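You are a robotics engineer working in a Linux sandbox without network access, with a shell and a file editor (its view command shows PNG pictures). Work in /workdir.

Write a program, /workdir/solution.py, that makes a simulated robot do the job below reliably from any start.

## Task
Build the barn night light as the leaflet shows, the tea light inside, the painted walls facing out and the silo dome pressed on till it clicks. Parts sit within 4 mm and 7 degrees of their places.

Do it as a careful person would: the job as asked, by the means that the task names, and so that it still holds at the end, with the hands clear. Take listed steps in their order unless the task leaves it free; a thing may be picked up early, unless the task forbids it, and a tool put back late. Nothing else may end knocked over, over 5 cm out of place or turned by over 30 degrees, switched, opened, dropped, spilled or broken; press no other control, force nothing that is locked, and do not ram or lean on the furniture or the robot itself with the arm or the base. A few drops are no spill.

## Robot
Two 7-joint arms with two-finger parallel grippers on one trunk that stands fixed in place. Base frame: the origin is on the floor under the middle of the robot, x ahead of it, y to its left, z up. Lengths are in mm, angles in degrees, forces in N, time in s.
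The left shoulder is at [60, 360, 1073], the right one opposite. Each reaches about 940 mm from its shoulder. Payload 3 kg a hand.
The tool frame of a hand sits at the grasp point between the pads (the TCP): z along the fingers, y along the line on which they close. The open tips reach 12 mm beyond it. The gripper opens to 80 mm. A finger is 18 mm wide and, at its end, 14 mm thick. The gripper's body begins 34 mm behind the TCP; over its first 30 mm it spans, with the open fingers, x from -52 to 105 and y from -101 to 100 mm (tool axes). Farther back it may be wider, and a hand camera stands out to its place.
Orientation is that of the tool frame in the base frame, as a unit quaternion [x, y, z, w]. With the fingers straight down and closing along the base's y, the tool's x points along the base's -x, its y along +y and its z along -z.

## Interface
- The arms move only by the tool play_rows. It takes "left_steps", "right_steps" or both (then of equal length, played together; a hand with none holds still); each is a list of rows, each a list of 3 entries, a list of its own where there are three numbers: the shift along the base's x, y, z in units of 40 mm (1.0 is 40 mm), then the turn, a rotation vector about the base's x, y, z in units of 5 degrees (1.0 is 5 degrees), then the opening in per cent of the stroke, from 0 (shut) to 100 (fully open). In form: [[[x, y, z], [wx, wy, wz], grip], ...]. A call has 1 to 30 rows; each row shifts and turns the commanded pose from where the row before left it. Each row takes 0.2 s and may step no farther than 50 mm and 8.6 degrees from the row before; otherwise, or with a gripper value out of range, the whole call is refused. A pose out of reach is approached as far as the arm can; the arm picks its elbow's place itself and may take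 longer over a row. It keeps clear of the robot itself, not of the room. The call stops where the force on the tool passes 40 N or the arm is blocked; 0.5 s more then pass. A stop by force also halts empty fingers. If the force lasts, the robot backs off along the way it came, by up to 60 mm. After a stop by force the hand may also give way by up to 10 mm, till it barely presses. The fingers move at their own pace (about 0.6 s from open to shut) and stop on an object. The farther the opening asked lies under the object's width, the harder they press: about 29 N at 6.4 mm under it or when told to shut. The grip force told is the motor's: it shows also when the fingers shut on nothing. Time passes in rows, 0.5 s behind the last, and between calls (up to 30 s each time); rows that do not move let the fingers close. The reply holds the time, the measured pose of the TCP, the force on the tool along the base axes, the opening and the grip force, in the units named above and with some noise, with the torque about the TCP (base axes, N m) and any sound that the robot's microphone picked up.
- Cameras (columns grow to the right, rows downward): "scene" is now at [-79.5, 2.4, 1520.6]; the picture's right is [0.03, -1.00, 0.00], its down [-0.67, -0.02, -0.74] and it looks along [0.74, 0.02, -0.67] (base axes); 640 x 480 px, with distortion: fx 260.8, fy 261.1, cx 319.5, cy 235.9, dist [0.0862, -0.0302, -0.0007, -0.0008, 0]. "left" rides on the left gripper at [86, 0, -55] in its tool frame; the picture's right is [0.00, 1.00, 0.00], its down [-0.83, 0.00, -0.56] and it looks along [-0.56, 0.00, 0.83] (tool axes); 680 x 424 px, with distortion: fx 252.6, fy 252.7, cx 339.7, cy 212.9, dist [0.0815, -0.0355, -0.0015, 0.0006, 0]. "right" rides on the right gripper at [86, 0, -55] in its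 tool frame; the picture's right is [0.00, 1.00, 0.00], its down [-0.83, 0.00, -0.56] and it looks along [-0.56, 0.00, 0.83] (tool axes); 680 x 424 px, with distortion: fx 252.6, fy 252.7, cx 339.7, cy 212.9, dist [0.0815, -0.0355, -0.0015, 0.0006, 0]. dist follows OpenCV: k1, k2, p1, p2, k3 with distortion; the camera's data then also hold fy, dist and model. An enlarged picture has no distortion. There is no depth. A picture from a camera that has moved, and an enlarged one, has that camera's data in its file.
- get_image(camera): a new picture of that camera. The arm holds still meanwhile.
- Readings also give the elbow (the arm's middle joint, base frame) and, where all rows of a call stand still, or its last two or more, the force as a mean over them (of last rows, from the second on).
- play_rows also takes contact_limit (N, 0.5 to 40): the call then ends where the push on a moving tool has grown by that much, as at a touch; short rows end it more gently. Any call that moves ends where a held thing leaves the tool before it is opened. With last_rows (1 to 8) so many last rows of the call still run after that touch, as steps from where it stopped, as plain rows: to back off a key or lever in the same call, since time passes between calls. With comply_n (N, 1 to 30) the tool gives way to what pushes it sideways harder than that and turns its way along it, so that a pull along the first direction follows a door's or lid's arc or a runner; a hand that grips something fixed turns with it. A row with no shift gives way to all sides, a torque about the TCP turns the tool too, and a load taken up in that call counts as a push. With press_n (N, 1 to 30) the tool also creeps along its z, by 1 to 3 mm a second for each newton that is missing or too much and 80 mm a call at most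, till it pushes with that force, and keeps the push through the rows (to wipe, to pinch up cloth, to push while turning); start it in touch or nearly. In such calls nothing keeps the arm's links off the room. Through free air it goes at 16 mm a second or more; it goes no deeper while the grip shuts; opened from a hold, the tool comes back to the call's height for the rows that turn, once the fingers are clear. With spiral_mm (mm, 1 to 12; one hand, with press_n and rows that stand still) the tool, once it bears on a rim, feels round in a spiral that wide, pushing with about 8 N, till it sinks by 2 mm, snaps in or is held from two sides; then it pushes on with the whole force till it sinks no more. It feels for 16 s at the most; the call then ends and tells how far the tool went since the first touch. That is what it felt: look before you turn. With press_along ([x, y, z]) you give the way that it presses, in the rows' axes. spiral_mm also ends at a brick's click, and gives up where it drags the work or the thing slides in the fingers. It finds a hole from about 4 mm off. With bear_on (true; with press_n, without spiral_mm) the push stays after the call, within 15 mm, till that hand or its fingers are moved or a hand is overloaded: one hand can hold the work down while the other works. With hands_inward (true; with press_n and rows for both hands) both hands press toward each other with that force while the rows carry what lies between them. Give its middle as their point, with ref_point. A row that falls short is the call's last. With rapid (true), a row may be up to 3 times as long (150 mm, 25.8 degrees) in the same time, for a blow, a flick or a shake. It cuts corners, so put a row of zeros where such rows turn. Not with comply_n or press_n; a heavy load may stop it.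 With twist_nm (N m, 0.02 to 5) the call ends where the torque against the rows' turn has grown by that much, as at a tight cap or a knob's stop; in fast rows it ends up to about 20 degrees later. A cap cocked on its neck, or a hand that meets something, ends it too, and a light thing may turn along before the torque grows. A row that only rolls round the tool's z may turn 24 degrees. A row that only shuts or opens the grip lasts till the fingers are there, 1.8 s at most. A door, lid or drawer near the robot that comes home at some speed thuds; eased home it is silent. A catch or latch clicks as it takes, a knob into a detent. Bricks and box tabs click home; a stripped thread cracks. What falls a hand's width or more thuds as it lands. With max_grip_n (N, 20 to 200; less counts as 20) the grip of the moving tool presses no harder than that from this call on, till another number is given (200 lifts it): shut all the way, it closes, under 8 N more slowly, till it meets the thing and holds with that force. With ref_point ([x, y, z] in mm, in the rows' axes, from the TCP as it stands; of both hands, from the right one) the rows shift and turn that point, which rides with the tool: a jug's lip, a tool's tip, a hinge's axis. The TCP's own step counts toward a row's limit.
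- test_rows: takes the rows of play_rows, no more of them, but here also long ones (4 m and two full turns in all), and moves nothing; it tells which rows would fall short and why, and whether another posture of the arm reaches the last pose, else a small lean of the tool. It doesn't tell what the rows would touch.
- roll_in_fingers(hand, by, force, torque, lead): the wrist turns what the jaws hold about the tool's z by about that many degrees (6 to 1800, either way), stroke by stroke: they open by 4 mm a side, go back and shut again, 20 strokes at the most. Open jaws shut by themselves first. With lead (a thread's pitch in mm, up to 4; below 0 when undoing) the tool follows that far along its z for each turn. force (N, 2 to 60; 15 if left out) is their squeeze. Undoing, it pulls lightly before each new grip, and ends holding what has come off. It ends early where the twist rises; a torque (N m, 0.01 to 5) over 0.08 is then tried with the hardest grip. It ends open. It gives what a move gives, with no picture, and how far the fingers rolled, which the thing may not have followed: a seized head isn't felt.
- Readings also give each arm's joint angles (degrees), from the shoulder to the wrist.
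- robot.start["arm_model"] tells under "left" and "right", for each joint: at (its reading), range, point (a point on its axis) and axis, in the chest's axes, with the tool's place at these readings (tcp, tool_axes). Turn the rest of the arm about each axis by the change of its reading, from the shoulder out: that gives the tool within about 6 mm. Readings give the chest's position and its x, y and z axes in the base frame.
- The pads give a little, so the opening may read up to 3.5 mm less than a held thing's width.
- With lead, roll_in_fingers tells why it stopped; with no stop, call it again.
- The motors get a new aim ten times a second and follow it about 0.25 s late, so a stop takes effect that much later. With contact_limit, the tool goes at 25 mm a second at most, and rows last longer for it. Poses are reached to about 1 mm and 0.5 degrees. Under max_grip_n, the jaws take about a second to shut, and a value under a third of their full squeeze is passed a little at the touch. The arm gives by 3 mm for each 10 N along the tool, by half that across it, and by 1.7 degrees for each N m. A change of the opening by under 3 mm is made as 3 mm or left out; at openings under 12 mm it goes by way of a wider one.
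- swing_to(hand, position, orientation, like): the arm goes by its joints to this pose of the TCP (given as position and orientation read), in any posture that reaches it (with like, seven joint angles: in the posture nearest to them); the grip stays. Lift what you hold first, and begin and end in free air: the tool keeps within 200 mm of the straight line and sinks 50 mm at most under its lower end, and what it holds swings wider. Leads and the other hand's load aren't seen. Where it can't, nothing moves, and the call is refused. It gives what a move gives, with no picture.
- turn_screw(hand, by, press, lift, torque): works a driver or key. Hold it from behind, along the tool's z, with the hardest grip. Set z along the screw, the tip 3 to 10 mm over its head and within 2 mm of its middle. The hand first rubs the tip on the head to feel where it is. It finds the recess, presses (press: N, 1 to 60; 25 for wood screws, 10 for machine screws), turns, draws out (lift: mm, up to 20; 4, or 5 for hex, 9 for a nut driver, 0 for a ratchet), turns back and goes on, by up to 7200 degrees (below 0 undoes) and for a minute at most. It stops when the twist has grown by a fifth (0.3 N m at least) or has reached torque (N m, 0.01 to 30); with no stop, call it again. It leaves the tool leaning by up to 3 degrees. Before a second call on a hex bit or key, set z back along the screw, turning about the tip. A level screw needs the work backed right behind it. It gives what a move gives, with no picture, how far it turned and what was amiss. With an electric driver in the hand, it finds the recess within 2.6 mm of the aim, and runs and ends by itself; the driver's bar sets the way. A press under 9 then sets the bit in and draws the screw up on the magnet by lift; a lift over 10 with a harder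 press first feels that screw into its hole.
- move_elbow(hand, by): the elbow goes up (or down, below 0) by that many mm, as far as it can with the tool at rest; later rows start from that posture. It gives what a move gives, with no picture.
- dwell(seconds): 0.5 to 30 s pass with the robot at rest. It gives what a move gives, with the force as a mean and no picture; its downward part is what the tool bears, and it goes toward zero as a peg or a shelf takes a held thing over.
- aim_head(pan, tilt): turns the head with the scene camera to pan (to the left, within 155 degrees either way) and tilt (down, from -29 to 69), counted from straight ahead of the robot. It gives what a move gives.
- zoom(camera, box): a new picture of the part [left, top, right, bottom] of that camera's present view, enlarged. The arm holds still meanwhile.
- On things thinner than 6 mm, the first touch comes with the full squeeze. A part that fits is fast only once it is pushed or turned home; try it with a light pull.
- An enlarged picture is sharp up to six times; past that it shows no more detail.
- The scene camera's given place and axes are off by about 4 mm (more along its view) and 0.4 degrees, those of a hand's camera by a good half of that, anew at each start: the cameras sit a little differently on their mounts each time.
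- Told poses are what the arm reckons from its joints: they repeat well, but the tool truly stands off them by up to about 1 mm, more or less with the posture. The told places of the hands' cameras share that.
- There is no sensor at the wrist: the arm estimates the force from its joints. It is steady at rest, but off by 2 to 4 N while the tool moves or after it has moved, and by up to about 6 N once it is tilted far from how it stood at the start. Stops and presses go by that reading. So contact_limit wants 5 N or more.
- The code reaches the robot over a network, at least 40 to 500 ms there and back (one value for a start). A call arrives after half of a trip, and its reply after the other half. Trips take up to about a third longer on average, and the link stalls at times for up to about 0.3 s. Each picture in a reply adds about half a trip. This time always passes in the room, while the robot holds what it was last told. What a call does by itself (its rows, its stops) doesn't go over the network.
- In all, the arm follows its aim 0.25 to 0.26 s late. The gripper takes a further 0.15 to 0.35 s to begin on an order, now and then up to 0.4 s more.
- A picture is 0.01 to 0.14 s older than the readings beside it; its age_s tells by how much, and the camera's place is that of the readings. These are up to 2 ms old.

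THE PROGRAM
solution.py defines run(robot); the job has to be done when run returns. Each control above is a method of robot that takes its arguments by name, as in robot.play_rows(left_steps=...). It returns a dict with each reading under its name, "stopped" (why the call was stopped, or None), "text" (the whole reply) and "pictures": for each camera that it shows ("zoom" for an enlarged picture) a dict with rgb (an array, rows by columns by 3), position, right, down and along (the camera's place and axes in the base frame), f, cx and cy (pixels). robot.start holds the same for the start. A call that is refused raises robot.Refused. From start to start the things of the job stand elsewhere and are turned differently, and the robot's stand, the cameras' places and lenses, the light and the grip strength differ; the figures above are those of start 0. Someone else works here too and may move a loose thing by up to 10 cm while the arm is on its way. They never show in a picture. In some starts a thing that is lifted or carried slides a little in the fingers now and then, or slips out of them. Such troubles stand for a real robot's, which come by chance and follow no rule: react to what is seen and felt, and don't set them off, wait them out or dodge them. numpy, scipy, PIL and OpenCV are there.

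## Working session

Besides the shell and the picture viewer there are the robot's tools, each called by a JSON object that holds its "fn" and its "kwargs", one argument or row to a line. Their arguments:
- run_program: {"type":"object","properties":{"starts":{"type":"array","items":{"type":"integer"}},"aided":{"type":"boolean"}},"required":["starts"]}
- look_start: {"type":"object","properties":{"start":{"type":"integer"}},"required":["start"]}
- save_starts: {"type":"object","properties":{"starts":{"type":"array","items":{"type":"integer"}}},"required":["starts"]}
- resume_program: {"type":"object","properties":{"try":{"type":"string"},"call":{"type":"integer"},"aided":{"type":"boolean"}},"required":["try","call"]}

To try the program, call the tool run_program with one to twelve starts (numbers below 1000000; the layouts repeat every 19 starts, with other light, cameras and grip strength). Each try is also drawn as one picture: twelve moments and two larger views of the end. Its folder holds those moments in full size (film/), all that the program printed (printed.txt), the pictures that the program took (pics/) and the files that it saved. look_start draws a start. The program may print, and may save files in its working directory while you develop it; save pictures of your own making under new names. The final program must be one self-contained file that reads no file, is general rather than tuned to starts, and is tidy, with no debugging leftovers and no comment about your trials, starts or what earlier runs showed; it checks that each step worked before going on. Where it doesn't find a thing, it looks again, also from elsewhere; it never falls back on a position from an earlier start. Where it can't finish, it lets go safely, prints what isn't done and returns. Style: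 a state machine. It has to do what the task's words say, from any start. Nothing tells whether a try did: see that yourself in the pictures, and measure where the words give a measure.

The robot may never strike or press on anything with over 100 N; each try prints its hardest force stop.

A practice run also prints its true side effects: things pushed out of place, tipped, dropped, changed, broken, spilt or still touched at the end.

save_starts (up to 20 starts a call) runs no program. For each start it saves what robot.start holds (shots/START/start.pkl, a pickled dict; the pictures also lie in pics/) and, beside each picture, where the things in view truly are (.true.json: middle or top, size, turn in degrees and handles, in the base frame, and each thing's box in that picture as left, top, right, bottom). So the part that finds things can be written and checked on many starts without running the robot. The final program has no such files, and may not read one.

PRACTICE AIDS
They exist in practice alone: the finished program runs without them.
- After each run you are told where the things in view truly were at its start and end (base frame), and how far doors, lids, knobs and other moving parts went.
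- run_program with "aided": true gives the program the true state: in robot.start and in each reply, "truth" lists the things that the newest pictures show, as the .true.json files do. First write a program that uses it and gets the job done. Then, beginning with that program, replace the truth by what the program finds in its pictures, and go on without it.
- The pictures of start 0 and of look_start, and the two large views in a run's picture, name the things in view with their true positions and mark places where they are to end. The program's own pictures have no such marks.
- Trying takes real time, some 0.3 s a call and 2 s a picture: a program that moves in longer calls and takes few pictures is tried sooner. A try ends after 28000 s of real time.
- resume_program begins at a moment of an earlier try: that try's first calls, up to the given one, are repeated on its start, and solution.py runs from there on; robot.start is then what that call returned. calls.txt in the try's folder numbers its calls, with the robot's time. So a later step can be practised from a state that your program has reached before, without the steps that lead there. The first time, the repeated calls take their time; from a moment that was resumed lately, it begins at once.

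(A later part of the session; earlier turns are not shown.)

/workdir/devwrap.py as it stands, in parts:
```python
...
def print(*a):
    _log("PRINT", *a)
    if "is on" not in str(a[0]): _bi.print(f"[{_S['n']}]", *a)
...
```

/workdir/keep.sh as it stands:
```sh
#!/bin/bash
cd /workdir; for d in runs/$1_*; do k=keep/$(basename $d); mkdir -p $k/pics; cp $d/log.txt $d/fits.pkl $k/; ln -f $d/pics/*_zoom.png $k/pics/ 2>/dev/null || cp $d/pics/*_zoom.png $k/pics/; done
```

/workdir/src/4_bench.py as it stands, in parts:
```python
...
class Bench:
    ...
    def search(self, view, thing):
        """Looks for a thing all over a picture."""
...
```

{"fn": "run_program", "kwargs": {
  "starts": [0,1,2,3,5,6,7,8,9,11,12,13],
  "aided": true
}}

```text
start 0: the program ran to its end; ended at 2423 s after 939 calls; force stops 0; side effects: barn heart on the floor; picture: runs/023_start0/film.png
truly, at the start (base frame, mm): barn base board middle [803.0, 5.0, 801.0], turned -101.0 degrees; barn gable middle [842.0, 392.0, 802.0], turned -98.0 degrees; barn gable middle [824.0, 265.0, 802.0], turned -98.0 degrees; barn side wall middle [772.0, 401.0, 780.0], turned -98.0 degrees; barn side wall middle [755.0, 275.0, 780.0], turned -98.0 degrees; plywood pine middle [708.0, 447.0, 791.0], turned -98.0 degrees; plywood pine middle [681.0, 248.0, 791.0], turned -98.0 degrees; plywood sunflower middle [699.0, 379.0, 782.0], turned -98.0 degrees; plywood sunflower middle [690.0, 316.0, 782.0], turned -98.0 degrees; picket fence middle [641.0, 437.0, 772.0], turned -98.0 degrees; picket fence middle [619.0, 275.0, 772.0], turned -98.0 degrees; battery tea light middle [650.0, 13.0, 757.0], turned -92.0 degrees; barn roof middle [928.0, -264.0, 777.0], turned -87.0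 degrees; cupola middle [629.0, 112.0, 754.0], turned -85.0 degrees; heart finial middle [630.0, 356.0, 768.0], turned -98.0 degrees; silo ring middle [646.0, -196.0, 755.0], turned -85.0 degrees
truly, at the end (base frame, mm): barn base board middle [664.0, 63.0, 801.0], turned -98.0 degrees; barn gable middle [735.0, 88.0, 806.0], turned 81.0 degrees; barn gable middle [647.0, 101.0, 806.0], turned -98.0 degrees; barn side wall middle [697.0, 138.0, 784.0], turned 172.0 degrees; barn side wall middle [685.0, 51.0, 784.0], turned -8.0 degrees; plywood pine middle [740.0, 182.0, 795.0], turned -98.0 degrees; plywood pine middle [703.0, -78.0, 795.0], turned -98.0 degrees; plywood sunflower middle [670.0, 189.0, 786.0], turned -98.0 degrees; plywood sunflower middle [632.0, -62.0, 786.0], turned -98.0 degrees; picket fence middle [589.0, -2.0, 776.0], turned -98.0 degrees; picket fence middle [615.0, 186.0, 776.0], turned -98.0 degrees; battery tea light middle [691.0, 94.0, 775.0], turned -126.0 degrees; barn roof middle [691.0, 95.0, 848.0], turned -98.0 degrees; cupola middle [690.0, 95.0, 890.0], turned -98.0 degrees; heart finial middle [728.0, 265.0, 4.0], turned 167.0 degrees; silo ring middle [686.0, -19.0, 837.0], turned -58.0 degrees
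[39] Trouble: INJECT tea light
[241] Trouble: INJECT roof
[291] Trouble: INJECT cupola
[308] Trouble: the cupola faces another way
[353] Trouble: INJECT heart
[455] Trouble: cannot find the heart
[554] Trouble: cannot find the heart
[556] Not done: heart, lower white ring, red ring, upper white ring, dome, left sunflower, right sunflower, right pine, left pine, left fence, right fence
FAILED heart
[594] Trouble: stopped in row 6 (right hand): the held thing left the tool; the commanded pose is now the measured one
[620] Trouble: INJECT red ring
[671] Trouble: INJECT upper white ring
[723] Trouble: INJECT dome
[795] Trouble: INJECT right sunflower
[880] Trouble: INJECT left fence
[939] All parts are on.

start 1: the program ran to its end; ended at 2011 s after 832 calls; force stops 0; side effects: barn gable on the floor; picture: runs/023_start1/film.png
truly, at the start (base frame, mm): barn base board middle [776.0, -32.0, 801.0], turned -104.0 degrees; barn gable middle [838.0, 434.0, 802.0], turned -72.0 degrees; barn gable middle [879.0, 312.0, 802.0], turned -72.0 degrees; barn side wall middle [772.0, 412.0, 780.0], turned -72.0 degrees; barn side wall middle [812.0, 290.0, 780.0], turned -72.0 degrees; plywood pine middle [694.0, 424.0, 791.0], turned -72.0 degrees; plywood pine middle [757.0, 234.0, 791.0], turned -72.0 degrees; plywood sunflower middle [715.0, 359.0, 782.0], turned -72.0 degrees; plywood sunflower middle [736.0, 298.0, 782.0], turned -72.0 degrees; picket fence middle [638.0, 386.0, 772.0], turned -72.0 degrees; picket fence middle [690.0, 230.0, 772.0], turned -72.0 degrees; battery tea light middle [592.0, -27.0, 757.0], turned -120.0 degrees; barn roof middle [863.0, -307.0, 777.0], turned -82.0 degrees; cupola middle [620.0, 73.0, 754.0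], turned -114.0 degrees; heart finial middle [664.0, 308.0, 768.0], turned -72.0 degrees; silo ring middle [617.0, -265.0, 755.0], turned -97.0 degrees
truly, at the end (base frame, mm): barn base board middle [635.0, 26.0, 801.0], turned -96.0 degrees; barn gable middle [1171.0, 691.0, 44.0], turned -135.0 degrees; barn gable middle [617.0, 63.0, 806.0], turned -96.0 degrees; barn side wall middle [666.0, 102.0, 784.0], turned 173.0 degrees; barn side wall middle [656.0, 15.0, 784.0], turned -6.0 degrees; plywood pine middle [707.0, 147.0, 795.0], turned -96.0 degrees; plywood pine middle [678.0, -114.0, 795.0], turned -97.0 degrees; plywood sunflower middle [637.0, 151.0, 786.0], turned -96.0 degrees; plywood sunflower middle [607.0, -99.0, 786.0], turned -96.0 degrees; picket fence middle [562.0, -41.0, 776.0], turned -96.0 degrees; picket fence middle [582.0, 148.0, 776.0], turned -96.0 degrees; battery tea light middle [662.0, 58.0, 775.0], turned 159.0 degrees; barn roof middle [863.0, -307.0, 777.0], turned -82.0 degrees; cupola middle [568.0, -468.0, 754.0], turned -90.0 degrees; heart finial middle [652.0, 334.0, 768.0], turned -74.0 degrees; silo ring middle [659.0, -55.0, 837.0], turned -88.0 degrees
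[148] Trouble: INJECT back gable
[255] Trouble: cannot find the back gable
[385] Trouble: cannot find the back gable
[387] Not done: back gable, left wall, right wall, roof, cupola, heart, lower white ring, red ring, upper white ring, dome, left sunflower, right sunflower, right pine, left pine, left fence, right fence
FAILED back gable
[400] Trouble: INJECT left wall
[549] Trouble: INJECT dome
[567] Trouble: the dome has moved
[615] Trouble: INJECT left sunflower
[732] Trouble: INJECT left pine
[832] All parts are on.

start 2: the program ran to its end; ended at 3147 s after 1246 calls; force stops 0; side effects: none; picture: runs/023_start2/film.png
truly, at the start (base frame, mm): barn base board middle [764.0, -34.0, 801.0], turned -89.0 degrees; barn gable middle [816.0, 376.0, 802.0], turned -96.0 degrees; barn gable middle [803.0, 248.0, 802.0], turned -96.0 degrees; barn side wall middle [746.0, 382.0, 780.0], turned -96.0 degrees; barn side wall middle [734.0, 255.0, 780.0], turned -96.0 degrees; plywood pine middle [680.0, 425.0, 791.0], turned -96.0 degrees; plywood pine middle [661.0, 226.0, 791.0], turned -96.0 degrees; plywood sunflower middle [673.0, 357.0, 782.0], turned -96.0 degrees; plywood sunflower middle [667.0, 294.0, 782.0], turned -96.0 degrees; picket fence middle [614.0, 413.0, 772.0], turned -96.0 degrees; picket fence middle [598.0, 250.0, 772.0], turned -96.0 degrees; battery tea light middle [607.0, -44.0, 757.0], turned -66.0 degrees; barn roof middle [891.0, -310.0, 777.0], turned -77.0 degrees; cupola middle [632.0, 152.0, 754.0], turned -120.0 degrees; heart finial middle [606.0, 332.0, 768.0], turned -96.0 degrees; silo ring middle [603.0, -171.0, 755.0], turned -66.0 degrees
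truly, at the end (base frame, mm): barn base board middle [641.0, 41.0, 801.0], turned -94.0 degrees; barn gable middle [714.0, 71.0, 807.0], turned 86.0 degrees; barn gable middle [621.0, 77.0, 806.0], turned -94.0 degrees; barn side wall middle [668.0, 118.0, 784.0], turned 176.0 degrees; barn side wall middle [684.0, 44.0, 798.0], turned -99.0 degrees; plywood pine middle [708.0, 164.0, 795.0], turned -94.0 degrees; plywood pine middle [690.0, -97.0, 795.0], turned -94.0 degrees; plywood sunflower middle [638.0, 166.0, 786.0], turned 86.0 degrees; plywood sunflower middle [618.0, -86.0, 786.0], turned 86.0 degrees; picket fence middle [570.0, -30.0, 776.0], turned -94.0 degrees; picket fence middle [583.0, 160.0, 776.0], turned -94.0 degrees; battery tea light middle [665.0, 75.0, 775.0], turned -71.0 degrees; barn roof middle [666.0, 74.0, 848.0], turned -94.0 degrees; cupola middle [666.0, 74.0, 890.0], turned -94.0 degrees; heart finial middle [663.0, 212.0, 750.0], turned -24.0 degrees; silo ring middle [668.0, -39.0, 777.0], turned -25.0 degrees
[73] Trouble: INJECT front gable
[94] Trouble: the fingers missed the front gable
[119] Trouble: stopped in row 3 (left hand): the held thing left the tool; the commanded pose is now the measured one
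[267] Trouble: INJECT left wall
[279] Trouble: there is no way to move the left wall
[336] Trouble: INJECT right wall
[458] Trouble: cannot find the right wall
[568] Trouble: cannot find the right wall
[570] Not done: right wall, roof, cupola, heart, lower white ring, red ring, upper white ring, dome, left sunflower, right sunflower, right pine, left pine, left fence, right fence
FAILED right wall
[618] Trouble: INJECT cupola
[638] Trouble: the cupola faces another way
[686] Trouble: INJECT heart
[699] Trouble: there is no way to move the heart
[704] Trouble: there is no way to move the heart
[706] Trouble: there is no way to move the heart
[708] Trouble: there is no way to move the heart
[710] Trouble: there is no way to move the heart
[710] Not done: heart, lower white ring, red ring, upper white ring, dome, left sunflower, right sunflower, right pine, left pine, left fence, right fence
FAILED heart
[804] Trouble: INJECT dome
[946] Trouble: INJECT left sunflower
[1033] Trouble: INJECT right sunflower
[1136] Trouble: INJECT left pine
[1246] All parts are on.

start 3: the program ran to its end; ended at 1958 s after 870 calls; force stops 0; side effects: none; picture: runs/023_start3/film.png
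truly, at the start (base frame, mm): barn base board middle [775.0, 23.0, 801.0], turned -97.0 degrees; barn gable middle [859.0, 478.0, 802.0], turned -66.0 degrees; barn gable middle [911.0, 361.0, 802.0], turned -66.0 degrees; barn side wall middle [795.0, 450.0, 780.0], turned -66.0 degrees; barn side wall middle [847.0, 333.0, 780.0], turned -66.0 degrees; plywood pine middle [717.0, 454.0, 791.0], turned -66.0 degrees; plywood pine middle [798.0, 272.0, 791.0], turned -66.0 degrees; plywood sunflower middle [744.0, 392.0, 782.0], turned -66.0 degrees; plywood sunflower middle [770.0, 334.0, 782.0], turned -66.0 degrees; picket fence middle [665.0, 412.0, 772.0], turned -66.0 degrees; picket fence middle [731.0, 262.0, 772.0], turned -66.0 degrees; battery tea light middle [624.0, -102.0, 757.0], turned -78.0 degrees; barn roof middle [845.0, -256.0, 777.0], turned -64.0 degrees; cupola middle [629.0, 34.0, 754.0], turned -81.0 degrees; heart finial middle [698.0, 337.0, 768.0], turned -66.0 degrees; silo ring middle [605.0, -207.0, 755.0], turned -53.0 degrees
truly, at the end (base frame, mm): barn base board middle [692.0, 44.0, 801.0], turned -112.0 degrees; barn gable middle [766.0, 51.0, 806.0], turned 68.0 degrees; barn gable middle [684.0, 85.0, 806.0], turned -112.0 degrees; barn side wall middle [742.0, 109.0, 784.0], turned 158.0 degrees; barn side wall middle [709.0, 27.0, 784.0], turned -22.0 degrees; plywood pine middle [794.0, 140.0, 795.0], turned -112.0 degrees; plywood pine middle [695.0, -102.0, 795.0], turned -112.0 degrees; plywood sunflower middle [728.0, 164.0, 786.0], turned -112.0 degrees; plywood sunflower middle [631.0, -69.0, 786.0], turned -112.0 degrees; picket fence middle [602.0, -1.0, 776.0], turned -112.0 degrees; picket fence middle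 [674.0, 175.0, 776.0], turned -112.0 degrees; battery tea light middle [725.0, 68.0, 775.0], turned -75.0 degrees; barn roof middle [726.0, 68.0, 848.0], turned -112.0 degrees; cupola middle [726.0, 67.0, 890.0], turned -112.0 degrees; heart finial middle [727.0, 359.0, 762.0], turned -127.0 degrees; silo ring middle [692.0, -40.0, 837.0], turned -38.0 degrees
[38] Trouble: INJECT tea light
[236] Trouble: INJECT right wall
[326] Trouble: INJECT roof
[396] Trouble: INJECT heart
[408] Trouble: there is no way to move the heart
[413] Trouble: there is no way to move the heart
[415] Trouble: there is no way to move the heart
[417] Trouble: there is no way to move the heart
[419] Trouble: there is no way to move the heart
[419] Not done: heart, lower white ring, red ring, upper white ring, dome, left sunflower, right sunflower, right pine, left pine, left fence, right fence
FAILED heart
[459] Trouble: INJECT red ring
[475] Trouble: the red ring is not where it was
[532] Trouble: INJECT upper white ring
[586] Trouble: INJECT dome
[646] Trouble: INJECT left sunflower
[693] Trouble: INJECT right sunflower
[779] Trouble: INJECT left fence
[870] All parts are on.

start 5: the program ran to its end; ended at 2733 s after 1018 calls; force stops 0; side effects: none; picture: runs/023_start5/film.png
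truly, at the start (base frame, mm): barn base board middle [844.0, 82.0, 801.0], turned -106.0 degrees; barn gable middle [809.0, 471.0, 802.0], turned -88.0 degrees; barn gable middle [813.0, 343.0, 802.0], turned -88.0 degrees; barn side wall middle [739.0, 469.0, 780.0], turned -88.0 degrees; barn side wall middle [743.0, 341.0, 780.0], turned -88.0 degrees; plywood pine middle [668.0, 503.0, 791.0], turned -88.0 degrees; plywood pine middle [674.0, 303.0, 791.0], turned -88.0 degrees; plywood sunflower middle [670.0, 435.0, 782.0], turned -88.0 degrees; plywood sunflower middle [672.0, 371.0, 782.0], turned -88.0 degrees; picket fence middle [603.0, 483.0, 772.0], turned -88.0 degrees; picket fence middle [609.0, 319.0, 772.0], turned -88.0 degrees; battery tea light middle [621.0, -29.0, 757.0], turned -118.0 degrees; barn roof middle [896.0, -212.0, 777.0], turned -95.0 degrees; cupola middle [634.0, 151.0, 754.0], turned -102.0 degrees; heart finial middle [606.0, 401.0, 768.0], turned -88.0 degrees; silo ring middle [624.0, -146.0, 755.0], turned -108.0 degrees
truly, at the end (base frame, mm): barn base board middle [715.0, 99.0, 801.0], turned -112.0 degrees; barn gable middle [789.0, 108.0, 806.0], turned 68.0 degrees; barn gable middle [707.0, 140.0, 806.0], turned -112.0 degrees; barn side wall middle [703.0, 489.0, 762.0], turned -89.0 degrees; barn side wall middle [732.0, 83.0, 784.0], turned -22.0 degrees; plywood pine middle [817.0, 197.0, 795.0], turned -112.0 degrees; plywood pine middle [719.0, -47.0, 795.0], turned 68.0 degrees; plywood sunflower middle [750.0, 220.0, 786.0], turned -112.0 degrees; plywood sunflower middle [654.0, -14.0, 786.0], turned -112.0 degrees; picket fence middle [626.0, 55.0, 776.0], turned -112.0 degrees; picket fence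 middle [697.0, 231.0, 776.0], turned -112.0 degrees; battery tea light middle [749.0, 124.0, 775.0], turned -50.0 degrees; barn roof middle [749.0, 124.0, 848.0], turned -112.0 degrees; cupola middle [749.0, 123.0, 890.0], turned -112.0 degrees; heart finial middle [749.0, 123.0, 914.0], turned -112.0 degrees; silo ring middle [716.0, 15.0, 777.0], turned -129.0 degrees
[148] Trouble: INJECT back gable
[207] Trouble: the back gable has moved
[269] Trouble: INJECT left wall
[281] Trouble: there is no way to move the left wall
[286] Trouble: there is no way to move the left wall
[288] Trouble: there is no way to move the left wall
[290] Trouble: there is no way to move the left wall
[292] Trouble: there is no way to move the left wall
[292] Not done: left wall, right wall, roof, cupola, heart, lower white ring, red ring, upper white ring, dome, left sunflower, right sunflower, right pine, left pine, left fence, right fence
FAILED left wall
[305] Trouble: INJECT right wall
[394] Trouble: INJECT roof
[411] Trouble: the roof is not where it was
[460] Trouble: INJECT cupola
[639] Trouble: INJECT left sunflower
[715] Trouble: INJECT right sunflower
[782] Trouble: INJECT right pine
[871] Trouble: INJECT left pine
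[918] Trouble: INJECT left fence
[1018] All parts are on.

start 6: the program ran to its end; ended at 2899 s after 1132 calls; force stops 0; side effects: none; picture: runs/023_start6/film.png
truly, at the start (base frame, mm): barn base board middle [809.0, 30.0, 801.0], turned -82.0 degrees; barn gable middle [835.0, 425.0, 802.0], turned -89.0 degrees; barn gable middle [837.0, 297.0, 802.0], turned -89.0 degrees; barn side wall middle [765.0, 424.0, 780.0], turned -89.0 degrees; barn side wall middle [767.0, 296.0, 780.0], turned -89.0 degrees; plywood pine middle [694.0, 458.0, 791.0], turned -89.0 degrees; plywood pine middle [698.0, 258.0, 791.0], turned -89.0 degrees; plywood sunflower middle [695.0, 390.0, 782.0], turned -89.0 degrees; plywood sunflower middle [697.0, 326.0, 782.0], turned -89.0 degrees; picket fence middle [629.0, 439.0, 772.0], turned -89.0 degrees; picket fence middle [633.0, 275.0, 772.0], turned -89.0 degrees; battery tea light middle [645.0, -113.0, 757.0], turned -95.0 degrees; barn roof middle [865.0, -289.0, 777.0], turned -94.0 degrees; cupola middle [650.0, 107.0, 754.0], turned -69.0 degrees; heart finial middle [631.0, 357.0, 768.0], turned -89.0 degrees; silo ring middle [602.0, -190.0, 755.0], turned -123.0 degrees
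truly, at the end (base frame, mm): barn base board middle [654.0, 71.0, 801.0], turned -89.0 degrees; barn gable middle [720.0, 107.0, 806.0], turned 92.0 degrees; barn gable middle [632.0, 105.0, 806.0], turned -89.0 degrees; barn side wall middle [725.0, 439.0, 762.0], turned -92.0 degrees; barn side wall middle [676.0, 62.0, 784.0], turned 1.0 degrees; plywood pine middle [710.0, 200.0, 795.0], turned 91.0 degrees; plywood pine middle [715.0, -62.0, 795.0], turned -89.0 degrees; plywood sunflower middle [639.0, 195.0, 786.0], turned 91.0 degrees; plywood sunflower middle [644.0, -57.0, 786.0], turned -89.0 degrees; picket fence middle [621.0, 331.0, 781.0], turned 74.0 degrees; picket fence middle [586.0, 184.0, 776.0], turned -89.0 degrees; battery tea light middle [676.0, 106.0, 775.0], turned -134.0 degrees; barn roof middle [676.0, 106.0, 848.0], turned -88.0 degrees; cupola middle [676.0, 106.0, 890.0], turned -88.0 degrees; heart finial middle [676.0, 106.0, 914.0], turned -88.0 degrees; silo ring middle [689.0, -7.0, 777.0], turned -117.0 degrees
[36] Trouble: stopped in row 5 (left hand): the held thing left the tool; the commanded pose is now the measured one
[117] Trouble: the cupola faces another way
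[167] Trouble: INJECT back gable
[252] Trouble: INJECT left wall
[264] Trouble: there is no way to move the left wall
[269] Trouble: there is no way to move the left wall
[271] Trouble: there is no way to move the left wall
[273] Trouble: there is no way to move the left wall
[275] Trouble: there is no way to move the left wall
[275] Not done: left wall, right wall, roof, cupola, heart, lower white ring, red ring, upper white ring, dome, left sunflower, right sunflower, right pine, left pine, left fence, right fence
FAILED left wall
[315] Trouble: INJECT roof
[366] Trouble: INJECT cupola
[383] Trouble: the cupola faces another way
[471] Trouble: the red ring is not where it was
[513] Trouble: stopped in row 6 (right hand): the held thing left the tool; the commanded pose is now the measured one
[564] Trouble: INJECT dome
[643] Trouble: the fingers met something at the left sunflower
[667] Trouble: INJECT left sunflower
[805] Trouble: INJECT left pine
[912] Trouble: INJECT right fence
[1022] Trouble: cannot find the right fence
[1130] Trouble: cannot find the right fence
[1132] Not done: right fence
FAILED right fence

start 7: the program ran to its end; ended at 493 s after 197 calls; force stops 0; side effects: none; picture: runs/023_start7/film.png
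truly, at the start (base frame, mm): barn base board middle [811.0, -53.0, 801.0], turned -99.0 degrees; barn gable middle [848.0, 334.0, 802.0], turned -99.0 degrees; barn gable middle [828.0, 208.0, 802.0], turned -99.0 degrees; barn side wall middle [779.0, 345.0, 780.0], turned -99.0 degrees; barn side wall middle [758.0, 219.0, 780.0], turned -99.0 degrees; plywood pine middle [716.0, 392.0, 791.0], turned -99.0 degrees; plywood pine middle [684.0, 195.0, 791.0], turned -99.0 degrees; plywood sunflower middle [705.0, 325.0, 782.0], turned -99.0 degrees; plywood sunflower middle [694.0, 262.0, 782.0], turned -99.0 degrees; picket fence middle [649.0, 385.0, 772.0], turned -99.0 degrees; picket fence middle [622.0, 223.0, 772.0], turned -99.0 degrees; battery tea light middle [655.0, -92.0, 757.0], turned -64.0 degrees; barn roof middle [822.0, -310.0, 777.0], turned -101.0 degrees; cupola middle [687.0, 123.0, 754.0], turned -95.0 degrees; heart finial middle [635.0, 304.0, 768.0], turned -99.0 degrees; silo ring middle [627.0, -263.0, 755.0], turned -111.0 degrees
truly, at the end (base frame, mm): barn base board middle [753.0, -19.0, 801.0], turned -106.0 degrees; barn gable middle [843.0, 351.0, 802.0], turned -101.0 degrees; barn gable middle [875.0, 212.0, 755.0], turned -107.0 degrees; barn side wall middle [775.0, 365.0, 780.0], turned -101.0 degrees; barn side wall middle [750.0, 239.0, 780.0], turned -101.0 degrees; plywood pine middle [713.0, 414.0, 791.0], turned -101.0 degrees; plywood pine middle [674.0, 218.0, 791.0], turned -101.0 degrees; plywood sunflower middle [700.0, 348.0, 782.0], turned -99.0 degrees; plywood sunflower middle [687.0, 285.0, 782.0], turned -101.0 degrees; picket fence middle [646.0, 409.0, 772.0], turned -101.0 degrees; picket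 fence middle [614.0, 248.0, 772.0], turned -101.0 degrees; battery tea light middle [784.0, 9.0, 777.0], turned 93.0 degrees; barn roof middle [822.0, -310.0, 777.0], turned -101.0 degrees; cupola middle [604.0, -457.0, 754.0], turned -90.0 degrees; heart finial middle [630.0, 328.0, 768.0], turned -101.0 degrees; silo ring middle [627.0, -263.0, 755.0], turned -111.0 degrees
[38] Trouble: INJECT tea light
[57] Trouble: the tea light is not where it was
[166] Trouble: INJECT front gable
[186] Trouble: there is no way to move the front gable
[191] Trouble: there is no way to move the front gable
[193] Trouble: there is no way to move the front gable
[195] Trouble: there is no way to move the front gable
[197] Trouble: there is no way to move the front gable
[197] Not done: front gable, back gable, left wall, right wall, roof, cupola, heart, lower white ring, red ring, upper white ring, dome, left sunflower, right sunflower, right pine, left pine, left fence, right fence
FAILED front gable

start 8: the program ran to its end; ended at 352 s after 144 calls; force stops 0; side effects: none; picture: runs/023_start8/film.png
truly, at the start (base frame, mm): barn base board middle [775.0, 13.0, 801.0], turned -90.0 degrees; barn gable middle [904.0, 429.0, 802.0], turned -98.0 degrees; barn gable middle [887.0, 302.0, 802.0], turned -98.0 degrees; barn side wall middle [835.0, 438.0, 780.0], turned -98.0 degrees; barn side wall middle [818.0, 311.0, 780.0], turned -98.0 degrees; plywood pine middle [770.0, 483.0, 791.0], turned -98.0 degrees; plywood pine middle [744.0, 285.0, 791.0], turned -98.0 degrees; plywood sunflower middle [761.0, 415.0, 782.0], turned -98.0 degrees; plywood sunflower middle [753.0, 352.0, 782.0], turned -98.0 degrees; picket fence middle [703.0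, 473.0, 772.0], turned -98.0 degrees; picket fence middle [682.0, 311.0, 772.0], turned -98.0 degrees; battery tea light middle [597.0, 17.0, 757.0], turned -110.0 degrees; barn roof middle [894.0, -254.0, 777.0], turned -65.0 degrees; cupola middle [641.0, 139.0, 754.0], turned -100.0 degrees; heart finial middle [693.0, 392.0, 768.0], turned -98.0 degrees; silo ring middle [615.0, -130.0, 755.0], turned -79.0 degrees
truly, at the end (base frame, mm): barn base board middle [775.0, 13.0, 801.0], turned -90.0 degrees; barn gable middle [832.0, 462.0, 802.0], turned -93.0 degrees; barn gable middle [785.0, 336.0, 789.0], turned -92.0 degrees; barn side wall middle [763.0, 466.0, 780.0], turned -93.0 degrees; barn side wall middle [749.0, 339.0, 782.0], turned -93.0 degrees; plywood pine middle [695.0, 506.0, 791.0], turned -93.0 degrees; plywood pine middle [684.0, 306.0, 791.0], turned -93.0 degrees; plywood sunflower middle [690.0, 438.0, 782.0], turned -97.0 degrees; plywood sunflower middle [687.0, 374.0, 782.0], turned -93.0 degrees; picket fence middle [629.0, 492.0, 772.0], turned -93.0 degrees; picket fence middle [620.0, 328.0, 772.0], turned -93.0 degrees; battery tea light middle [798.0, 49.0, 775.0], turned -14.0 degrees; barn roof middle [894.0, -254.0, 777.0], turned -65.0 degrees; cupola middle [641.0, 139.0, 754.0], turned -100.0 degrees; heart finial middle [624.0, 410.0, 768.0], turned -93.0 degrees; silo ring middle [615.0, -130.0, 755.0], turned -79.0 degrees
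[38] Trouble: INJECT tea light
[100] Trouble: INJECT front gable
[122] Trouble: the fingers missed the front gable
[135] Trouble: there is no way to move the front gable
[140] Trouble: there is no way to move the front gable
[142] Trouble: there is no way to move the front gable
[144] Trouble: there is no way to move the front gable
[144] Not done: front gable, back gable, left wall, right wall, roof, cupola, heart, lower white ring, red ring, upper white ring, dome, left sunflower, right sunflower, right pine, left pine, left fence, right fence
FAILED front gable

start 9: the program ran to its end; ended at 2228 s after 923 calls; force stops 0; side effects: none; picture: runs/023_start9/film.png
truly, at the start (base frame, mm): barn base board middle [780.0, -14.0, 801.0], turned -92.0 degrees; barn gable middle [970.0, 351.0, 802.0], turned -106.0 degrees; barn gable middle [935.0, 228.0, 802.0], turned -106.0 degrees; barn side wall middle [903.0, 370.0, 780.0], turned -106.0 degrees; barn side wall middle [867.0, 247.0, 780.0], turned -106.0 degrees; plywood pine middle [845.0, 424.0, 791.0], turned -106.0 degrees; plywood pine middle [790.0, 232.0, 791.0], turned -106.0 degrees; plywood sunflower middle [827.0, 359.0, 782.0], turned -106.0 degrees; plywood sunflower middle [809.0, 297.0, 782.0], turned -106.0 degrees; picket fence middle [778.0, 425.0, 772.0], turned -106.0 degrees; picket fence middle [733.0, 267.0, 772.0], turned -106.0 degrees; battery tea light middle [625.0, -62.0, 757.0], turned -123.0 degrees; barn roof middle [862.0, -283.0, 777.0], turned -105.0 degrees; cupola middle [633.0, 32.0, 754.0], turned -91.0 degrees; heart finial middle [755.0, 346.0, 768.0], turned -106.0 degrees; silo ring middle [621.0, -217.0, 755.0], turned -62.0 degrees
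truly, at the end (base frame, mm): barn base board middle [649.0, 49.0, 801.0], turned -95.0 degrees; barn gable middle [718.0, 78.0, 806.0], turned 85.0 degrees; barn gable middle [630.0, 86.0, 806.0], turned -95.0 degrees; barn side wall middle [675.0, 99.0, 785.0], turned -6.0 degrees; barn side wall middle [669.0, 38.0, 784.0], turned -5.0 degrees; plywood pine middle [718.0, 171.0, 795.0], turned -96.0 degrees; plywood pine middle [694.0, -90.0, 795.0], turned -95.0 degrees; plywood sunflower middle [648.0, 174.0, 786.0], turned -95.0 degrees; plywood sunflower middle [623.0, -77.0, 786.0], turned -96.0 degrees; picket fence middle [576.0, -20.0, 776.0], turned -95.0 degrees; picket fence middle [593.0, 170.0, 776.0], turned -95.0 degrees; battery tea light middle [674.0, 81.0, 775.0], turned -58.0 degrees; barn roof middle [674.0, 82.0, 848.0], turned -95.0 degrees; cupola middle [675.0, 82.0, 890.0], turned -95.0 degrees; heart finial middle [675.0, 82.0, 914.0], turned -95.0 degrees; silo ring middle [674.0, -32.0, 837.0], turned -29.0 degrees
[38] Trouble: INJECT tea light
[184] Trouble: INJECT left wall
[211] Trouble: the left wall has moved
[230] Trouble: the left wall has moved
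[249] Trouble: the left wall has moved
[297] Trouble: INJECT right wall
[408] Trouble: INJECT heart
[506] Trouble: INJECT red ring
[557] Trouble: INJECT upper white ring
[611] Trouble: INJECT dome
[676] Trouble: INJECT left sunflower
[722] Trouble: INJECT right sunflower
[787] Trouble: INJECT left pine
[865] Trouble: INJECT left fence
[923] All parts are on.

start 11: the program ran to its end; ended at 2876 s after 1369 calls; force stops 0; side effects: none; picture: runs/023_start11/film.png
truly, at the start (base frame, mm): barn base board middle [783.0, 52.0, 801.0], turned -78.0 degrees; barn gable middle [818.0, 432.0, 802.0], turned -101.0 degrees; barn gable middle [794.0, 307.0, 802.0], turned -101.0 degrees; barn side wall middle [750.0, 446.0, 780.0], turned -101.0 degrees; barn side wall middle [725.0, 320.0, 780.0], turned -101.0 degrees; plywood pine middle [688.0, 495.0, 791.0], turned -101.0 degrees; plywood pine middle [649.0, 298.0, 791.0], turned -101.0 degrees; plywood sunflower middle [675.0, 428.0, 782.0], turned -101.0 degrees; plywood sunflower middle [663.0, 365.0, 782.0], turned -101.0 degrees; picket fence middle [621.0, 489.0, 772.0], turned -101.0 degrees; picket fence middle [589.0, 329.0, 772.0], turned -101.0 degrees; battery tea light middle [611.0, 11.0, 757.0], turned -97.0 degrees; barn roof middle [926.0, -205.0, 777.0], turned -100.0 degrees; cupola middle [592.0, 86.0, 754.0], turned -90.0 degrees; heart finial middle [605.0, 409.0, 768.0], turned -101.0 degrees; silo ring middle [593.0, -165.0, 755.0], turned -122.0 degrees
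truly, at the end (base frame, mm): barn base board middle [676.0, 96.0, 801.0], turned -92.0 degrees; barn gable middle [697.0, 238.0, 766.0], turned 153.0 degrees; barn gable middle [656.0, 132.0, 806.0], turned -92.0 degrees; barn side wall middle [702.0, 174.0, 784.0], turned 178.0 degrees; barn side wall middle [697.0, 86.0, 784.0], turned -2.0 degrees; plywood pine middle [681.0, 517.0, 800.0], turned 0.0 degrees; plywood pine middle [679.0, 318.0, 762.0], turned -101.0 degrees; plywood sunflower middle [671.0, 468.0, 791.0], turned 0.0 degrees; plywood sunflower middle [656.0, -31.0, 786.0], turned -92.0 degrees; picket fence middle [607.0, 24.0, 776.0], turned -92.0 degrees; picket fence middle [615.0, 213.0, 776.0], turned -92.0 degrees; battery tea light middle [700.0, 129.0, 775.0], turned -102.0 degrees; barn roof middle [926.0, -205.0, 777.0], turned -100.0 degrees; cupola middle [736.0, -299.0, 754.0], turned -90.0 degrees; heart finial middle [597.0, 433.0, 768.0], turned -102.0 degrees; silo ring middle [705.0, 16.0, 837.0], turned -109.0 degrees
[38] Trouble: INJECT tea light
[180] Trouble: INJECT back gable
[214] Trouble: there is no way to move the back gable
[218] Trouble: there is no way to move the back gable
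[220] Trouble: there is no way to move the back gable
[222] Trouble: there is no way to move the back gable
[224] Trouble: there is no way to move the back gable
[224] Not done: back gable, left wall, right wall, roof, cupola, heart, lower white ring, red ring, upper white ring, dome, left sunflower, right sunflower, right pine, left pine, left fence, right fence
FAILED back gable
[313] Trouble: INJECT red ring
[389] Trouble: INJECT dome
[442] Trouble: INJECT left sunflower
[527] Trouble: the left sunflower does not go in
[590] Trouble: the left sunflower does not go in
[656] Trouble: the left sunflower does not go in
[718] Trouble: the left sunflower does not go in
[779] Trouble: the left sunflower does not go in
[789] Not done: left sunflower, right sunflower, right pine, left pine, left fence, right fence
FAILED left sunflower
[822] Trouble: INJECT right pine
[842] Trouble: the fingers met something at the right pine
[861] Trouble: the fingers met something at the right pine
[880] Trouble: the fingers met something at the right pine
[899] Trouble: the fingers met something at the right pine
[918] Trouble: the fingers met something at the right pine
[921] Not done: right pine, left pine, left fence, right fence
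FAILED right pine
[966] Trouble: the left pine does not go in
[1024] Trouble: the left pine does not go in
[1082] Trouble: the left pine does not go in
[1140] Trouble: the left pine does not go in
[1198] Trouble: the left pine does not go in
[1266] Trouble: the left pine does not go in
[1275] Not done: left pine, left fence, right fence
FAILED left pine
[1309] Trouble: INJECT right fence
[1369] All parts are on.

start 12: the program ran to its end; ended at 2360 s after 884 calls; force stops 0; side effects: none; picture: runs/023_start12/film.png
truly, at the start (base frame, mm): barn base board middle [788.0, 106.0, 801.0], turned -79.0 degrees; barn gable middle [884.0, 525.0, 802.0], turned -87.0 degrees; barn gable middle [891.0, 397.0, 802.0], turned -87.0 degrees; barn side wall middle [814.0, 521.0, 780.0], turned -87.0 degrees; barn side wall middle [821.0, 393.0, 780.0], turned -87.0 degrees; plywood pine middle [742.0, 553.0, 791.0], turned -87.0 degrees; plywood pine middle [753.0, 353.0, 791.0], turned -87.0 degrees; plywood sunflower middle [746.0, 485.0, 782.0], turned -87.0 degrees; plywood sunflower middle [749.0, 421.0, 782.0], turned -87.0 degrees; picket fence middle [678.0, 532.0, 772.0], turned -87.0 degrees; picket fence middle [687.0, 368.0, 772.0], turned -87.0 degrees; battery tea light middle [625.0, 65.0, 757.0], turned -119.0 degrees; barn roof middle [886.0, -157.0, 777.0], turned -44.0 degrees; cupola middle [628.0, 138.0, 754.0], turned -85.0 degrees; heart finial middle [682.0, 450.0, 768.0], turned -87.0 degrees; silo ring middle [652.0, -20.0, 755.0], turned -64.0 degrees
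truly, at the end (base frame, mm): barn base board middle [690.0, 127.0, 801.0], turned -90.0 degrees; barn gable middle [756.0, 162.0, 806.0], turned 90.0 degrees; barn gable middle [669.0, 162.0, 806.0], turned -91.0 degrees; barn side wall middle [713.0, 206.0, 784.0], turned 179.0 degrees; barn side wall middle [713.0, 118.0, 784.0], turned 0.0 degrees; plywood pine middle [749.0, 255.0, 795.0], turned -90.0 degrees; plywood pine middle [748.0, -7.0, 795.0], turned -90.0 degrees; plywood sunflower middle [679.0, 253.0, 786.0], turned -90.0 degrees; plywood sunflower middle [676.0, -1.0, 786.0], turned 90.0 degrees; picket fence middle [624.0, 53.0, 776.0], turned 89.0 degrees; picket fence middle [625.0, 243.0, 776.0], turned 90.0 degrees; battery tea light middle [713.0, 161.0, 775.0], turned -120.0 degrees; barn roof middle [712.0, 162.0, 848.0], turned -90.0 degrees; cupola middle [712.0, 162.0, 890.0], turned -91.0 degrees; heart finial middle [666.0, 331.0, 744.0], turned 122.0 degrees; silo ring middle [723.0, 49.0, 837.0], turned -50.0 degrees
[251] Trouble: the cupola is not where it was
[289] Trouble: INJECT heart
[310] Trouble: there is no way to move the heart
[314] Trouble: there is no way to move the heart
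[316] Trouble: there is no way to move the heart
[318] Trouble: there is no way to move the heart
[320] Trouble: there is no way to move the heart
[320] Not done: heart, lower white ring, red ring, upper white ring, dome, left sunflower, right sunflower, right pine, left pine, left fence, right fence
FAILED heart
[362] Trouble: INJECT red ring
[440] Trouble: INJECT dome
[550] Trouble: INJECT right sunflower
[646] Trouble: INJECT left pine
[729] Trouble: INJECT left fence
[808] Trouble: INJECT right fence
[884] All parts are on.

start 13: the program ran to its end; ended at 2278 s after 959 calls; force stops 1, the hardest at 40 N; side effects: none; picture: runs/023_start13/film.png
truly, at the start (base frame, mm): barn base board middle [766.0, 22.0, 801.0], turned -83.0 degrees; barn gable middle [810.0, 443.0, 802.0], turned -84.0 degrees; barn gable middle [823.0, 316.0, 802.0], turned -84.0 degrees; barn side wall middle [740.0, 436.0, 780.0], turned -84.0 degrees; barn side wall middle [754.0, 309.0, 780.0], turned -84.0 degrees; plywood pine middle [667.0, 464.0, 791.0], turned -84.0 degrees; plywood pine middle [688.0, 265.0, 791.0], turned -84.0 degrees; plywood sunflower middle [674.0, 397.0, 782.0], turned -84.0 degrees; plywood sunflower middle [681.0, 333.0, 782.0], turned -84.0 degrees; picket fence middle [604.0, 440.0, 772.0], turned -84.0 degrees; picket fence middle [621.0, 276.0, 772.0], turned -84.0 degrees; battery tea light middle [616.0, -67.0, 757.0], turned -101.0 degrees; barn roof middle [838.0, -240.0, 777.0], turned -107.0 degrees; cupola middle [589.0, 122.0, 754.0], turned -116.0 degrees; heart finial middle [613.0, 358.0, 768.0], turned -84.0 degrees; silo ring middle [581.0, -178.0, 755.0], turned -64.0 degrees
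truly, at the end (base frame, mm): barn base board middle [656.0, 64.0, 801.0], turned -91.0 degrees; barn gable middle [723.0, 98.0, 806.0], turned 89.0 degrees; barn gable middle [635.0, 99.0, 806.0], turned -91.0 degrees; barn side wall middle [680.0, 143.0, 784.0], turned 179.0 degrees; barn side wall middle [679.0, 55.0, 784.0], turned -1.0 degrees; plywood pine middle [717.0, 191.0, 795.0], turned -91.0 degrees; plywood pine middle [712.0, -71.0, 795.0], turned -91.0 degrees; plywood sunflower middle [647.0, 255.0, 763.0], turned -87.0 degrees; plywood sunflower middle [640.0, -64.0, 786.0], turned -91.0 degrees; picket fence middle [589.0, -9.0, 776.0], turned -91.0 degrees; picket fence middle [593.0, 180.0, 776.0], turned -91.0 degrees; battery tea light middle [680.0, 98.0, 775.0], turned -87.0 degrees; barn roof middle [680.0, 99.0, 848.0], turned -91.0 degrees; cupola middle [680.0, 98.0, 890.0], turned -91.0 degrees; heart finial middle [680.0, 98.0, 914.0], turned -91.0 degrees; silo ring middle [687.0, -15.0, 777.0], turned -70.0 degrees
[131] Trouble: INJECT back gable
[254] Trouble: INJECT left wall
[349] Trouble: stopped in row 5 (left hand): the held thing left the tool; the commanded pose is now the measured one
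[374] Trouble: INJECT right wall
[447] Trouble: INJECT roof
[496] Trouble: INJECT cupola
[514] Trouble: the cupola faces another way
[583] Trouble: INJECT lower white ring
[641] Trouble: INJECT red ring
[688] Trouble: stopped in row 6 (right hand): the held thing left the tool; the commanded pose is now the measured one
[766] Trouble: INJECT left sunflower
[779] Trouble: there is no way to move the left sunflower
[784] Trouble: there is no way to move the left sunflower
[786] Trouble: there is no way to move the left sunflower
[788] Trouble: there is no way to move the left sunflower
[790] Trouble: there is no way to move the left sunflower
[790] Not done: left sunflower, right sunflower, right pine, left pine, left fence, right fence
FAILED left sunflower
[844] Trouble: INJECT left pine
[959] All parts are on.
```

```bash
cd /workdir && ./keep.sh 023; cat > inj.py <<'EOF'
import sys,glob,re
ok=bad=0
for d in sorted(glob.glob('/workdir/keep/%03d_*'%int(sys.argv[1])),key=lambda d:int(d.split('start')[1])):
    cur=None
    for l in open(d+'/log.txt'):
        if not l.startswith('['): continue
        n=l[1:].split()[0]
        if 'INJECT' in l: cur=dict(n=n,name=l.split('INJECT ')[1].strip(),ev=[])
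        elif cur:
            if 'best#' in l and ' off [' not in l:
                m=re.search(r'(True|False) (\S+) @ \[(.*?)\] tilt (\d+)',l)
                e=('ok' if 'true-err' in l else 'WRONG')+' t'+m[4] if m[1]=='True' else 'no'
                if not cur['ev'] or cur['ev'][-1][:3]!=e[:3]: cur['ev'].append(e)
            elif '== hand_over' in l: cur['ev'].append('H')
            elif 'Trouble' in l:
                e=l.split('Trouble: ')[1].replace(cur['name'],'').replace('the ','').replace('  ',' ').strip()[:22]
                if e not in cur['ev'][-1:]: cur['ev'].append(e)
            elif cur['name']+' is on' in l or 'Not done' in l:
                g='is on' in l;ok+=g;bad+=not g
                if 'all' in sys.argv or not g or any(e[:2] not in('ok','H') for e in cur['ev']): print(d.split('start')[1],cur['n'],cur['name'],'|'.join(cur['ev'][:9]),'DONE' if g else 'FAIL')
                cur=None
print(ok,bad)
EOF
python inj.py 23 all
```

```text
0 39 tea light ok t0 DONE
0 241 roof ok t0 DONE
0 291 cupola ok t0|faces another way|ok t0 DONE
0 353 heart no|cannot find|no|cannot find FAIL
0 620 red ring WRONG t1 DONE
0 671 upper white ring ok t0 DONE
0 723 dome WRONG t11 DONE
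0 795 right sunflower ok t0 DONE
0 880 left fence ok t0 DONE
1 148 back gable no|WRONG t82|no|cannot find|no|WRONG t91|no|WRONG t78|no FAIL
1 400 left wall ok t0 DONE
1 549 dome WRONG t6|has moved|WRONG t5 DONE
1 615 left sunflower ok t90|H|H DONE
1 732 left pine ok t102|H DONE
2 73 front gable ok t16|fingers missed|ok t9|stopped in row 3 (left|ok t90|H DONE
2 267 left wall ok t90|there is no way to mov|H DONE
2 336 right wall no|WRONG t87|no|cannot find|no|WRONG t84|no|cannot find FAIL
2 618 cupola ok t1|faces another way|ok t0 DONE
2 686 heart ok t78|there is no way to mov FAIL
2 804 dome WRONG t167|H|H|H|H|H|H|H DONE
2 946 left sunflower ok t90|H|H DONE
2 1033 right sunflower ok t90|H|H DONE
2 1136 left pine ok t107|H|H DONE
3 38 tea light ok t0 DONE
3 236 right wall ok t84|H|H DONE
3 326 roof ok t0 DONE
3 396 heart ok t89|there is no way to mov FAIL
3 459 red ring WRONG t0|is not where it was|WRONG t1 DONE
3 532 upper white ring ok t0 DONE
3 586 dome WRONG t10 DONE
3 646 left sunflower ok t1 DONE
3 693 right sunflower ok t0 DONE
3 779 left fence ok t89|H|H DONE
5 148 back gable no|WRONG t34|ok t96|has moved|ok t99|H DONE
5 269 left wall ok t90|there is no way to mov FAIL
5 305 right wall ok t90|H|H DONE
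5 394 roof ok t0|is not where it was|ok t0 DONE
5 460 cupola ok t0 DONE
5 639 left sunflower ok t90|H|H DONE
5 715 right sunflower ok t90|H DONE
5 782 right pine ok t91|H|H DONE
5 871 left pine ok t0 DONE
5 918 left fence ok t89|H|H DONE
6 167 back gable ok t104|H|H DONE
6 252 left wall ok t90|there is no way to mov FAIL
6 315 roof ok t11 DONE
6 366 cupola ok t1|faces another way|ok t0 DONE
6 564 dome WRONG t10 DONE
6 667 left sunflower ok t90|H|H|H DONE
6 805 left pine ok t90|H|H DONE
6 912 right fence no|cannot find|no|cannot find FAIL
7 38 tea light ok t0|is not where it was|ok t0 DONE
7 166 front gable ok t102|there is no way to mov FAIL
8 38 tea light ok t0 DONE
8 100 front gable ok t52|fingers missed|ok t53|there is no way to mov FAIL
9 38 tea light ok t0 DONE
9 184 left wall ok t1|has moved|ok t1|has moved|ok t0|has moved|ok t1 DONE
9 297 right wall ok t0 DONE
9 408 heart ok t91|H DONE
9 506 red ring WRONG t1 DONE
9 557 upper white ring ok t0 DONE
9 611 dome WRONG t8 DONE
9 676 left sunflower ok t0 DONE
9 722 right sunflower ok t0 DONE
9 787 left pine ok t27|H|H DONE
9 865 left fence ok t0 DONE
11 38 tea light ok t0 DONE
11 180 back gable no|ok t86|there is no way to mov FAIL
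11 313 red ring WRONG t0 DONE
11 389 dome WRONG t6 DONE
11 442 left sunflower ok t90|H|H|does not go in|ok t0|does not go in|ok t1|does not go in|ok t1 FAIL
11 822 right pine ok t91|fingers met something |ok t90|fingers met something |ok t90|fingers met something |ok t90|fingers met something |ok t90 FAIL
11 1309 right fence ok t90|H DONE
12 289 heart ok t88|there is no way to mov FAIL
12 362 red ring WRONG t0 DONE
12 440 dome WRONG t5 DONE
12 550 right sunflower ok t90|H DONE
12 646 left pine ok t53|H|H DONE
12 729 left fence ok t90|H|H DONE
12 808 right fence ok t89|H|H DONE
13 131 back gable WRONG t45|no|ok t0|H|H DONE
13 254 left wall ok t90|H|H|H DONE
13 374 right wall ok t90|H DONE
13 447 roof ok t0 DONE
13 496 cupola ok t1|faces another way|ok t0 DONE
13 583 lower white ring ok t0 DONE
13 641 red ring WRONG t0 DONE
13 766 left sunflower ok t55|there is no way to mov FAIL
13 844 left pine ok t90|H|H DONE
74 15
```

```bash
cd /workdir && cat rf.py tl.py; grep -n "def show" -A14 dev.py
```

```text
# replay fits of a run:  python rf.py RUN fitno [fitno...]
import sys,pickle,glob,json
from dev import show
exec(compile(open('/workdir/final.py').read(),'final.py','exec'))
np.set_printoptions(suppress=True,precision=2,linewidth=200)
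def rundir(n):
    n=str(n)
    return sorted(glob.glob('/workdir/keep/%03d_*'%int(n) if n.isdigit() else '/workdir/keep/%03d_start%s'%(int(n.split('_')[0]),n.split('_')[1])))[0]
def fits(n): return pickle.load(open(rundir(n)+'/fits.pkl','rb'))
def scene(n,rec):
    board,rack=Thing('board',BOARD),Thing('rack',RACK)
    things=[board,rack]+[s.part for s in leaflet(board,rack)]+make_hand(DOWN,0)+make_hand(DOWN,0)
    for t,(c,l) in zip(things,rec['state']): t.carrier=None if c is None else things[c];t.local=l
    zs=[int(l[1:].split()[0]) for l in open(rundir(n)+'/log.txt') if '] zoom ' in l]
    rgb=cv2.imread(sorted(glob.glob(rundir(n)+'/pics/*_zoom.png'),key=lambda f:int(f.split('/')[-1].split('_')[0]))[zs.index(rec['pic'])])[:,:,::-1]
    v=View(dict(rgb=rgb,f=rec['f'],cx=rec['c'][0],cy=rec['c'][1]),rec['camera'],things,740.,rec['colour'])
    return v,things[rec['thing']]
def draw(v,things,s=2,crop=None,faint=False):
    im=cv2.resize(v.rgb.astype(np.uint8),None,fx=s,fy=s,interpolation=cv2.INTER_CUBIC)
    P,n,st=v.edges(things,faint)
    if len(P):
        o=v.offsets(P,n,st,1.0);px=v.project(P);tol=np.maximum(.5*v.focal/norm(P-v.eye),.9)
        for q,d,t in zip(px,o,tol):
            cv2.circle(im,tuple(np.round(((q+.5)*s-.5)*16).astype(int)),18,(0,255,0) if abs(d)<t else (255,255,0) if np.isfinite(d) else (255,0,255),-1,cv2.LINE_AA,4)
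        if crop:
            a=np.maximum((px.min(0)-crop)*s,0).astype(int);b=((px.max(0)+crop)*s).astype(int);im=im[a[1]:b[1],a[0]:b[0]]
    return im
def refit(n,k,F=None):
    rec=(F or fits(n))[k];v,t=scene(n,rec);b=t.pose;fr=b if rec['about'] is None else rec['about']
    m=fit([v],t,rec['spread'],rec['reach'],rec['about'])
    print(k,t.name,'%.2f/%d'%(m.share,m.count),six_of(inv(fr)@t.pose@inv(b)@fr))
    return v,t
def fitsize(im,w=680,h=424):
    s=min(w/im.shape[1],h/im.shape[0]);im=cv2.resize(im,None,fx=s,fy=s,interpolation=cv2.INTER_AREA);o=np.zeros((h,w,3),np.uint8);o[:im.shape[0],:im.shape[1]]=im[:h,:w];return o
if __name__=='__main__':
    ims=[];crop=None if 'full' in sys.argv else 40
    for k in sys.argv[2:]:
        if k.lstrip('-').isdigit():
            v,t=refit(sys.argv[1],int(k));ims.append(fitsize(draw(v,[x for x in v.things if x.known and x.rides_on(t)],2,crop)))
    show(ims,2)
# test locate on the drop samples
from dd import *
import multiprocessing as mp,time
cv2.setNumThreads(1)
S=samples()
class RB:
    start=pickle.load(open('shots/0/start.pkl','rb'))
def bench(i):
    s=S[i];V,part=views(s);q=truth(s,V,part);b=Bench(RB());b.front_edge=[0,545]
    for t,u in zip(b.things,V[0].things):
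        t.local=u.local;t.carrier=u.carrier and b.things[V[0].things.index(u.carrier)]
    part=b.things[V[0].things.index(part)]
    for v in V: v.things=b.things+v.things[-6:]
    step=[x for x in b.steps if x.part is part][0]
    part.last_pose=shift(*s['site'][:2],850)@turn(z=yaw_of(b.rack.pose))
    return b,V,part,q,step
def one(i):
    b,V,part,q,step=bench(i);t0=time.time();it=iter(V*3)
    b.rest=b.travel=lambda *a,**k:None;b.look=lambda *a:next(it)
    ok=b.locate(part,S[i]['site'][:2]);t1=time.time()
    if not ok: return i,None,f"{i} {part.name} not found",False
    P=part.pose;m=fit(V,part,(.01,)*6,1);part.pose=P
    e=norm(part.middle()-q['centre']) if q else np.nan;tilt=angle(P[:3,2],UP)
    return i,P,f"{i} {part.name} sh{m.share:.2f}/{m.count} err {e:.1f} tilt {tilt:.0f}/{q['tilt'] if q else '?'} d{norm((part.middle()-S[i]['site'])[:2]):.0f} low {part.corners()[:,2].min():.1f} t{t1-t0:.0f}",(q is not None and e<2.3 and abs(tilt-q['tilt'])<3) and m.share>.65,[t.local for t in b.things]
if __name__=='__main__':
    I=[int(a) for a in sys.argv[1:] if a.isdigit()] or range(len(S))
    with mp.Pool(2) as P: R=P.map(one,I,1)
    for r in R:
        if not r[3] or 'v' in sys.argv: print(r[2])
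    print(sum(r[3] for r in R),'of',len(R));pickle.dump(R,open('data/tl.pkl' if len(I)<50 else 'data/tl_all.pkl','wb'))
25:def show(ims,cols=2,w=None,out='m.png'):
26-    from mont import mont
27-    mont([np.ascontiguousarray((i['rgb'] if isinstance(i,dict) else i)[:,:,::-1]) for i in ims],out,cols,w)
28-def rect(p,O,U,V,ur,vr,s=5,grid=10):
29-    us=np.arange(ur[0],ur[1],1/s);vs=np.arange(vr[1],vr[0],-1/s)
30-    P=np.array(O,float)+us[None,:,None]*np.array(U,float)+vs[:,None,None]*np.array(V,float)
31-    m=proj(p,P).astype(np.float32)
32-    im=cv2.remap(p['rgb'],m[...,0],m[...,1],cv2.INTER_CUBIC)
33-    if grid:
34-        o=im.copy()
35-        for u in np.arange(np.ceil(ur[0]/grid)*grid,ur[1],grid):
36-            X=int(round((u-ur[0])*s));cv2.line(o,(X,0),(X,im.shape[0]),(0,255,255) if u else (255,0,0),1)
37-        for v in np.arange(np.ceil(vr[0]/grid)*grid,vr[1],grid):
38-            Y=int(round((vr[1]-v)*s));cv2.line(o,(0,Y),(im.shape[1],Y),(0,255,255) if v else (255,0,0),1)
39-        im=cv2.addWeighted(im,.7,o,.3,0)
```

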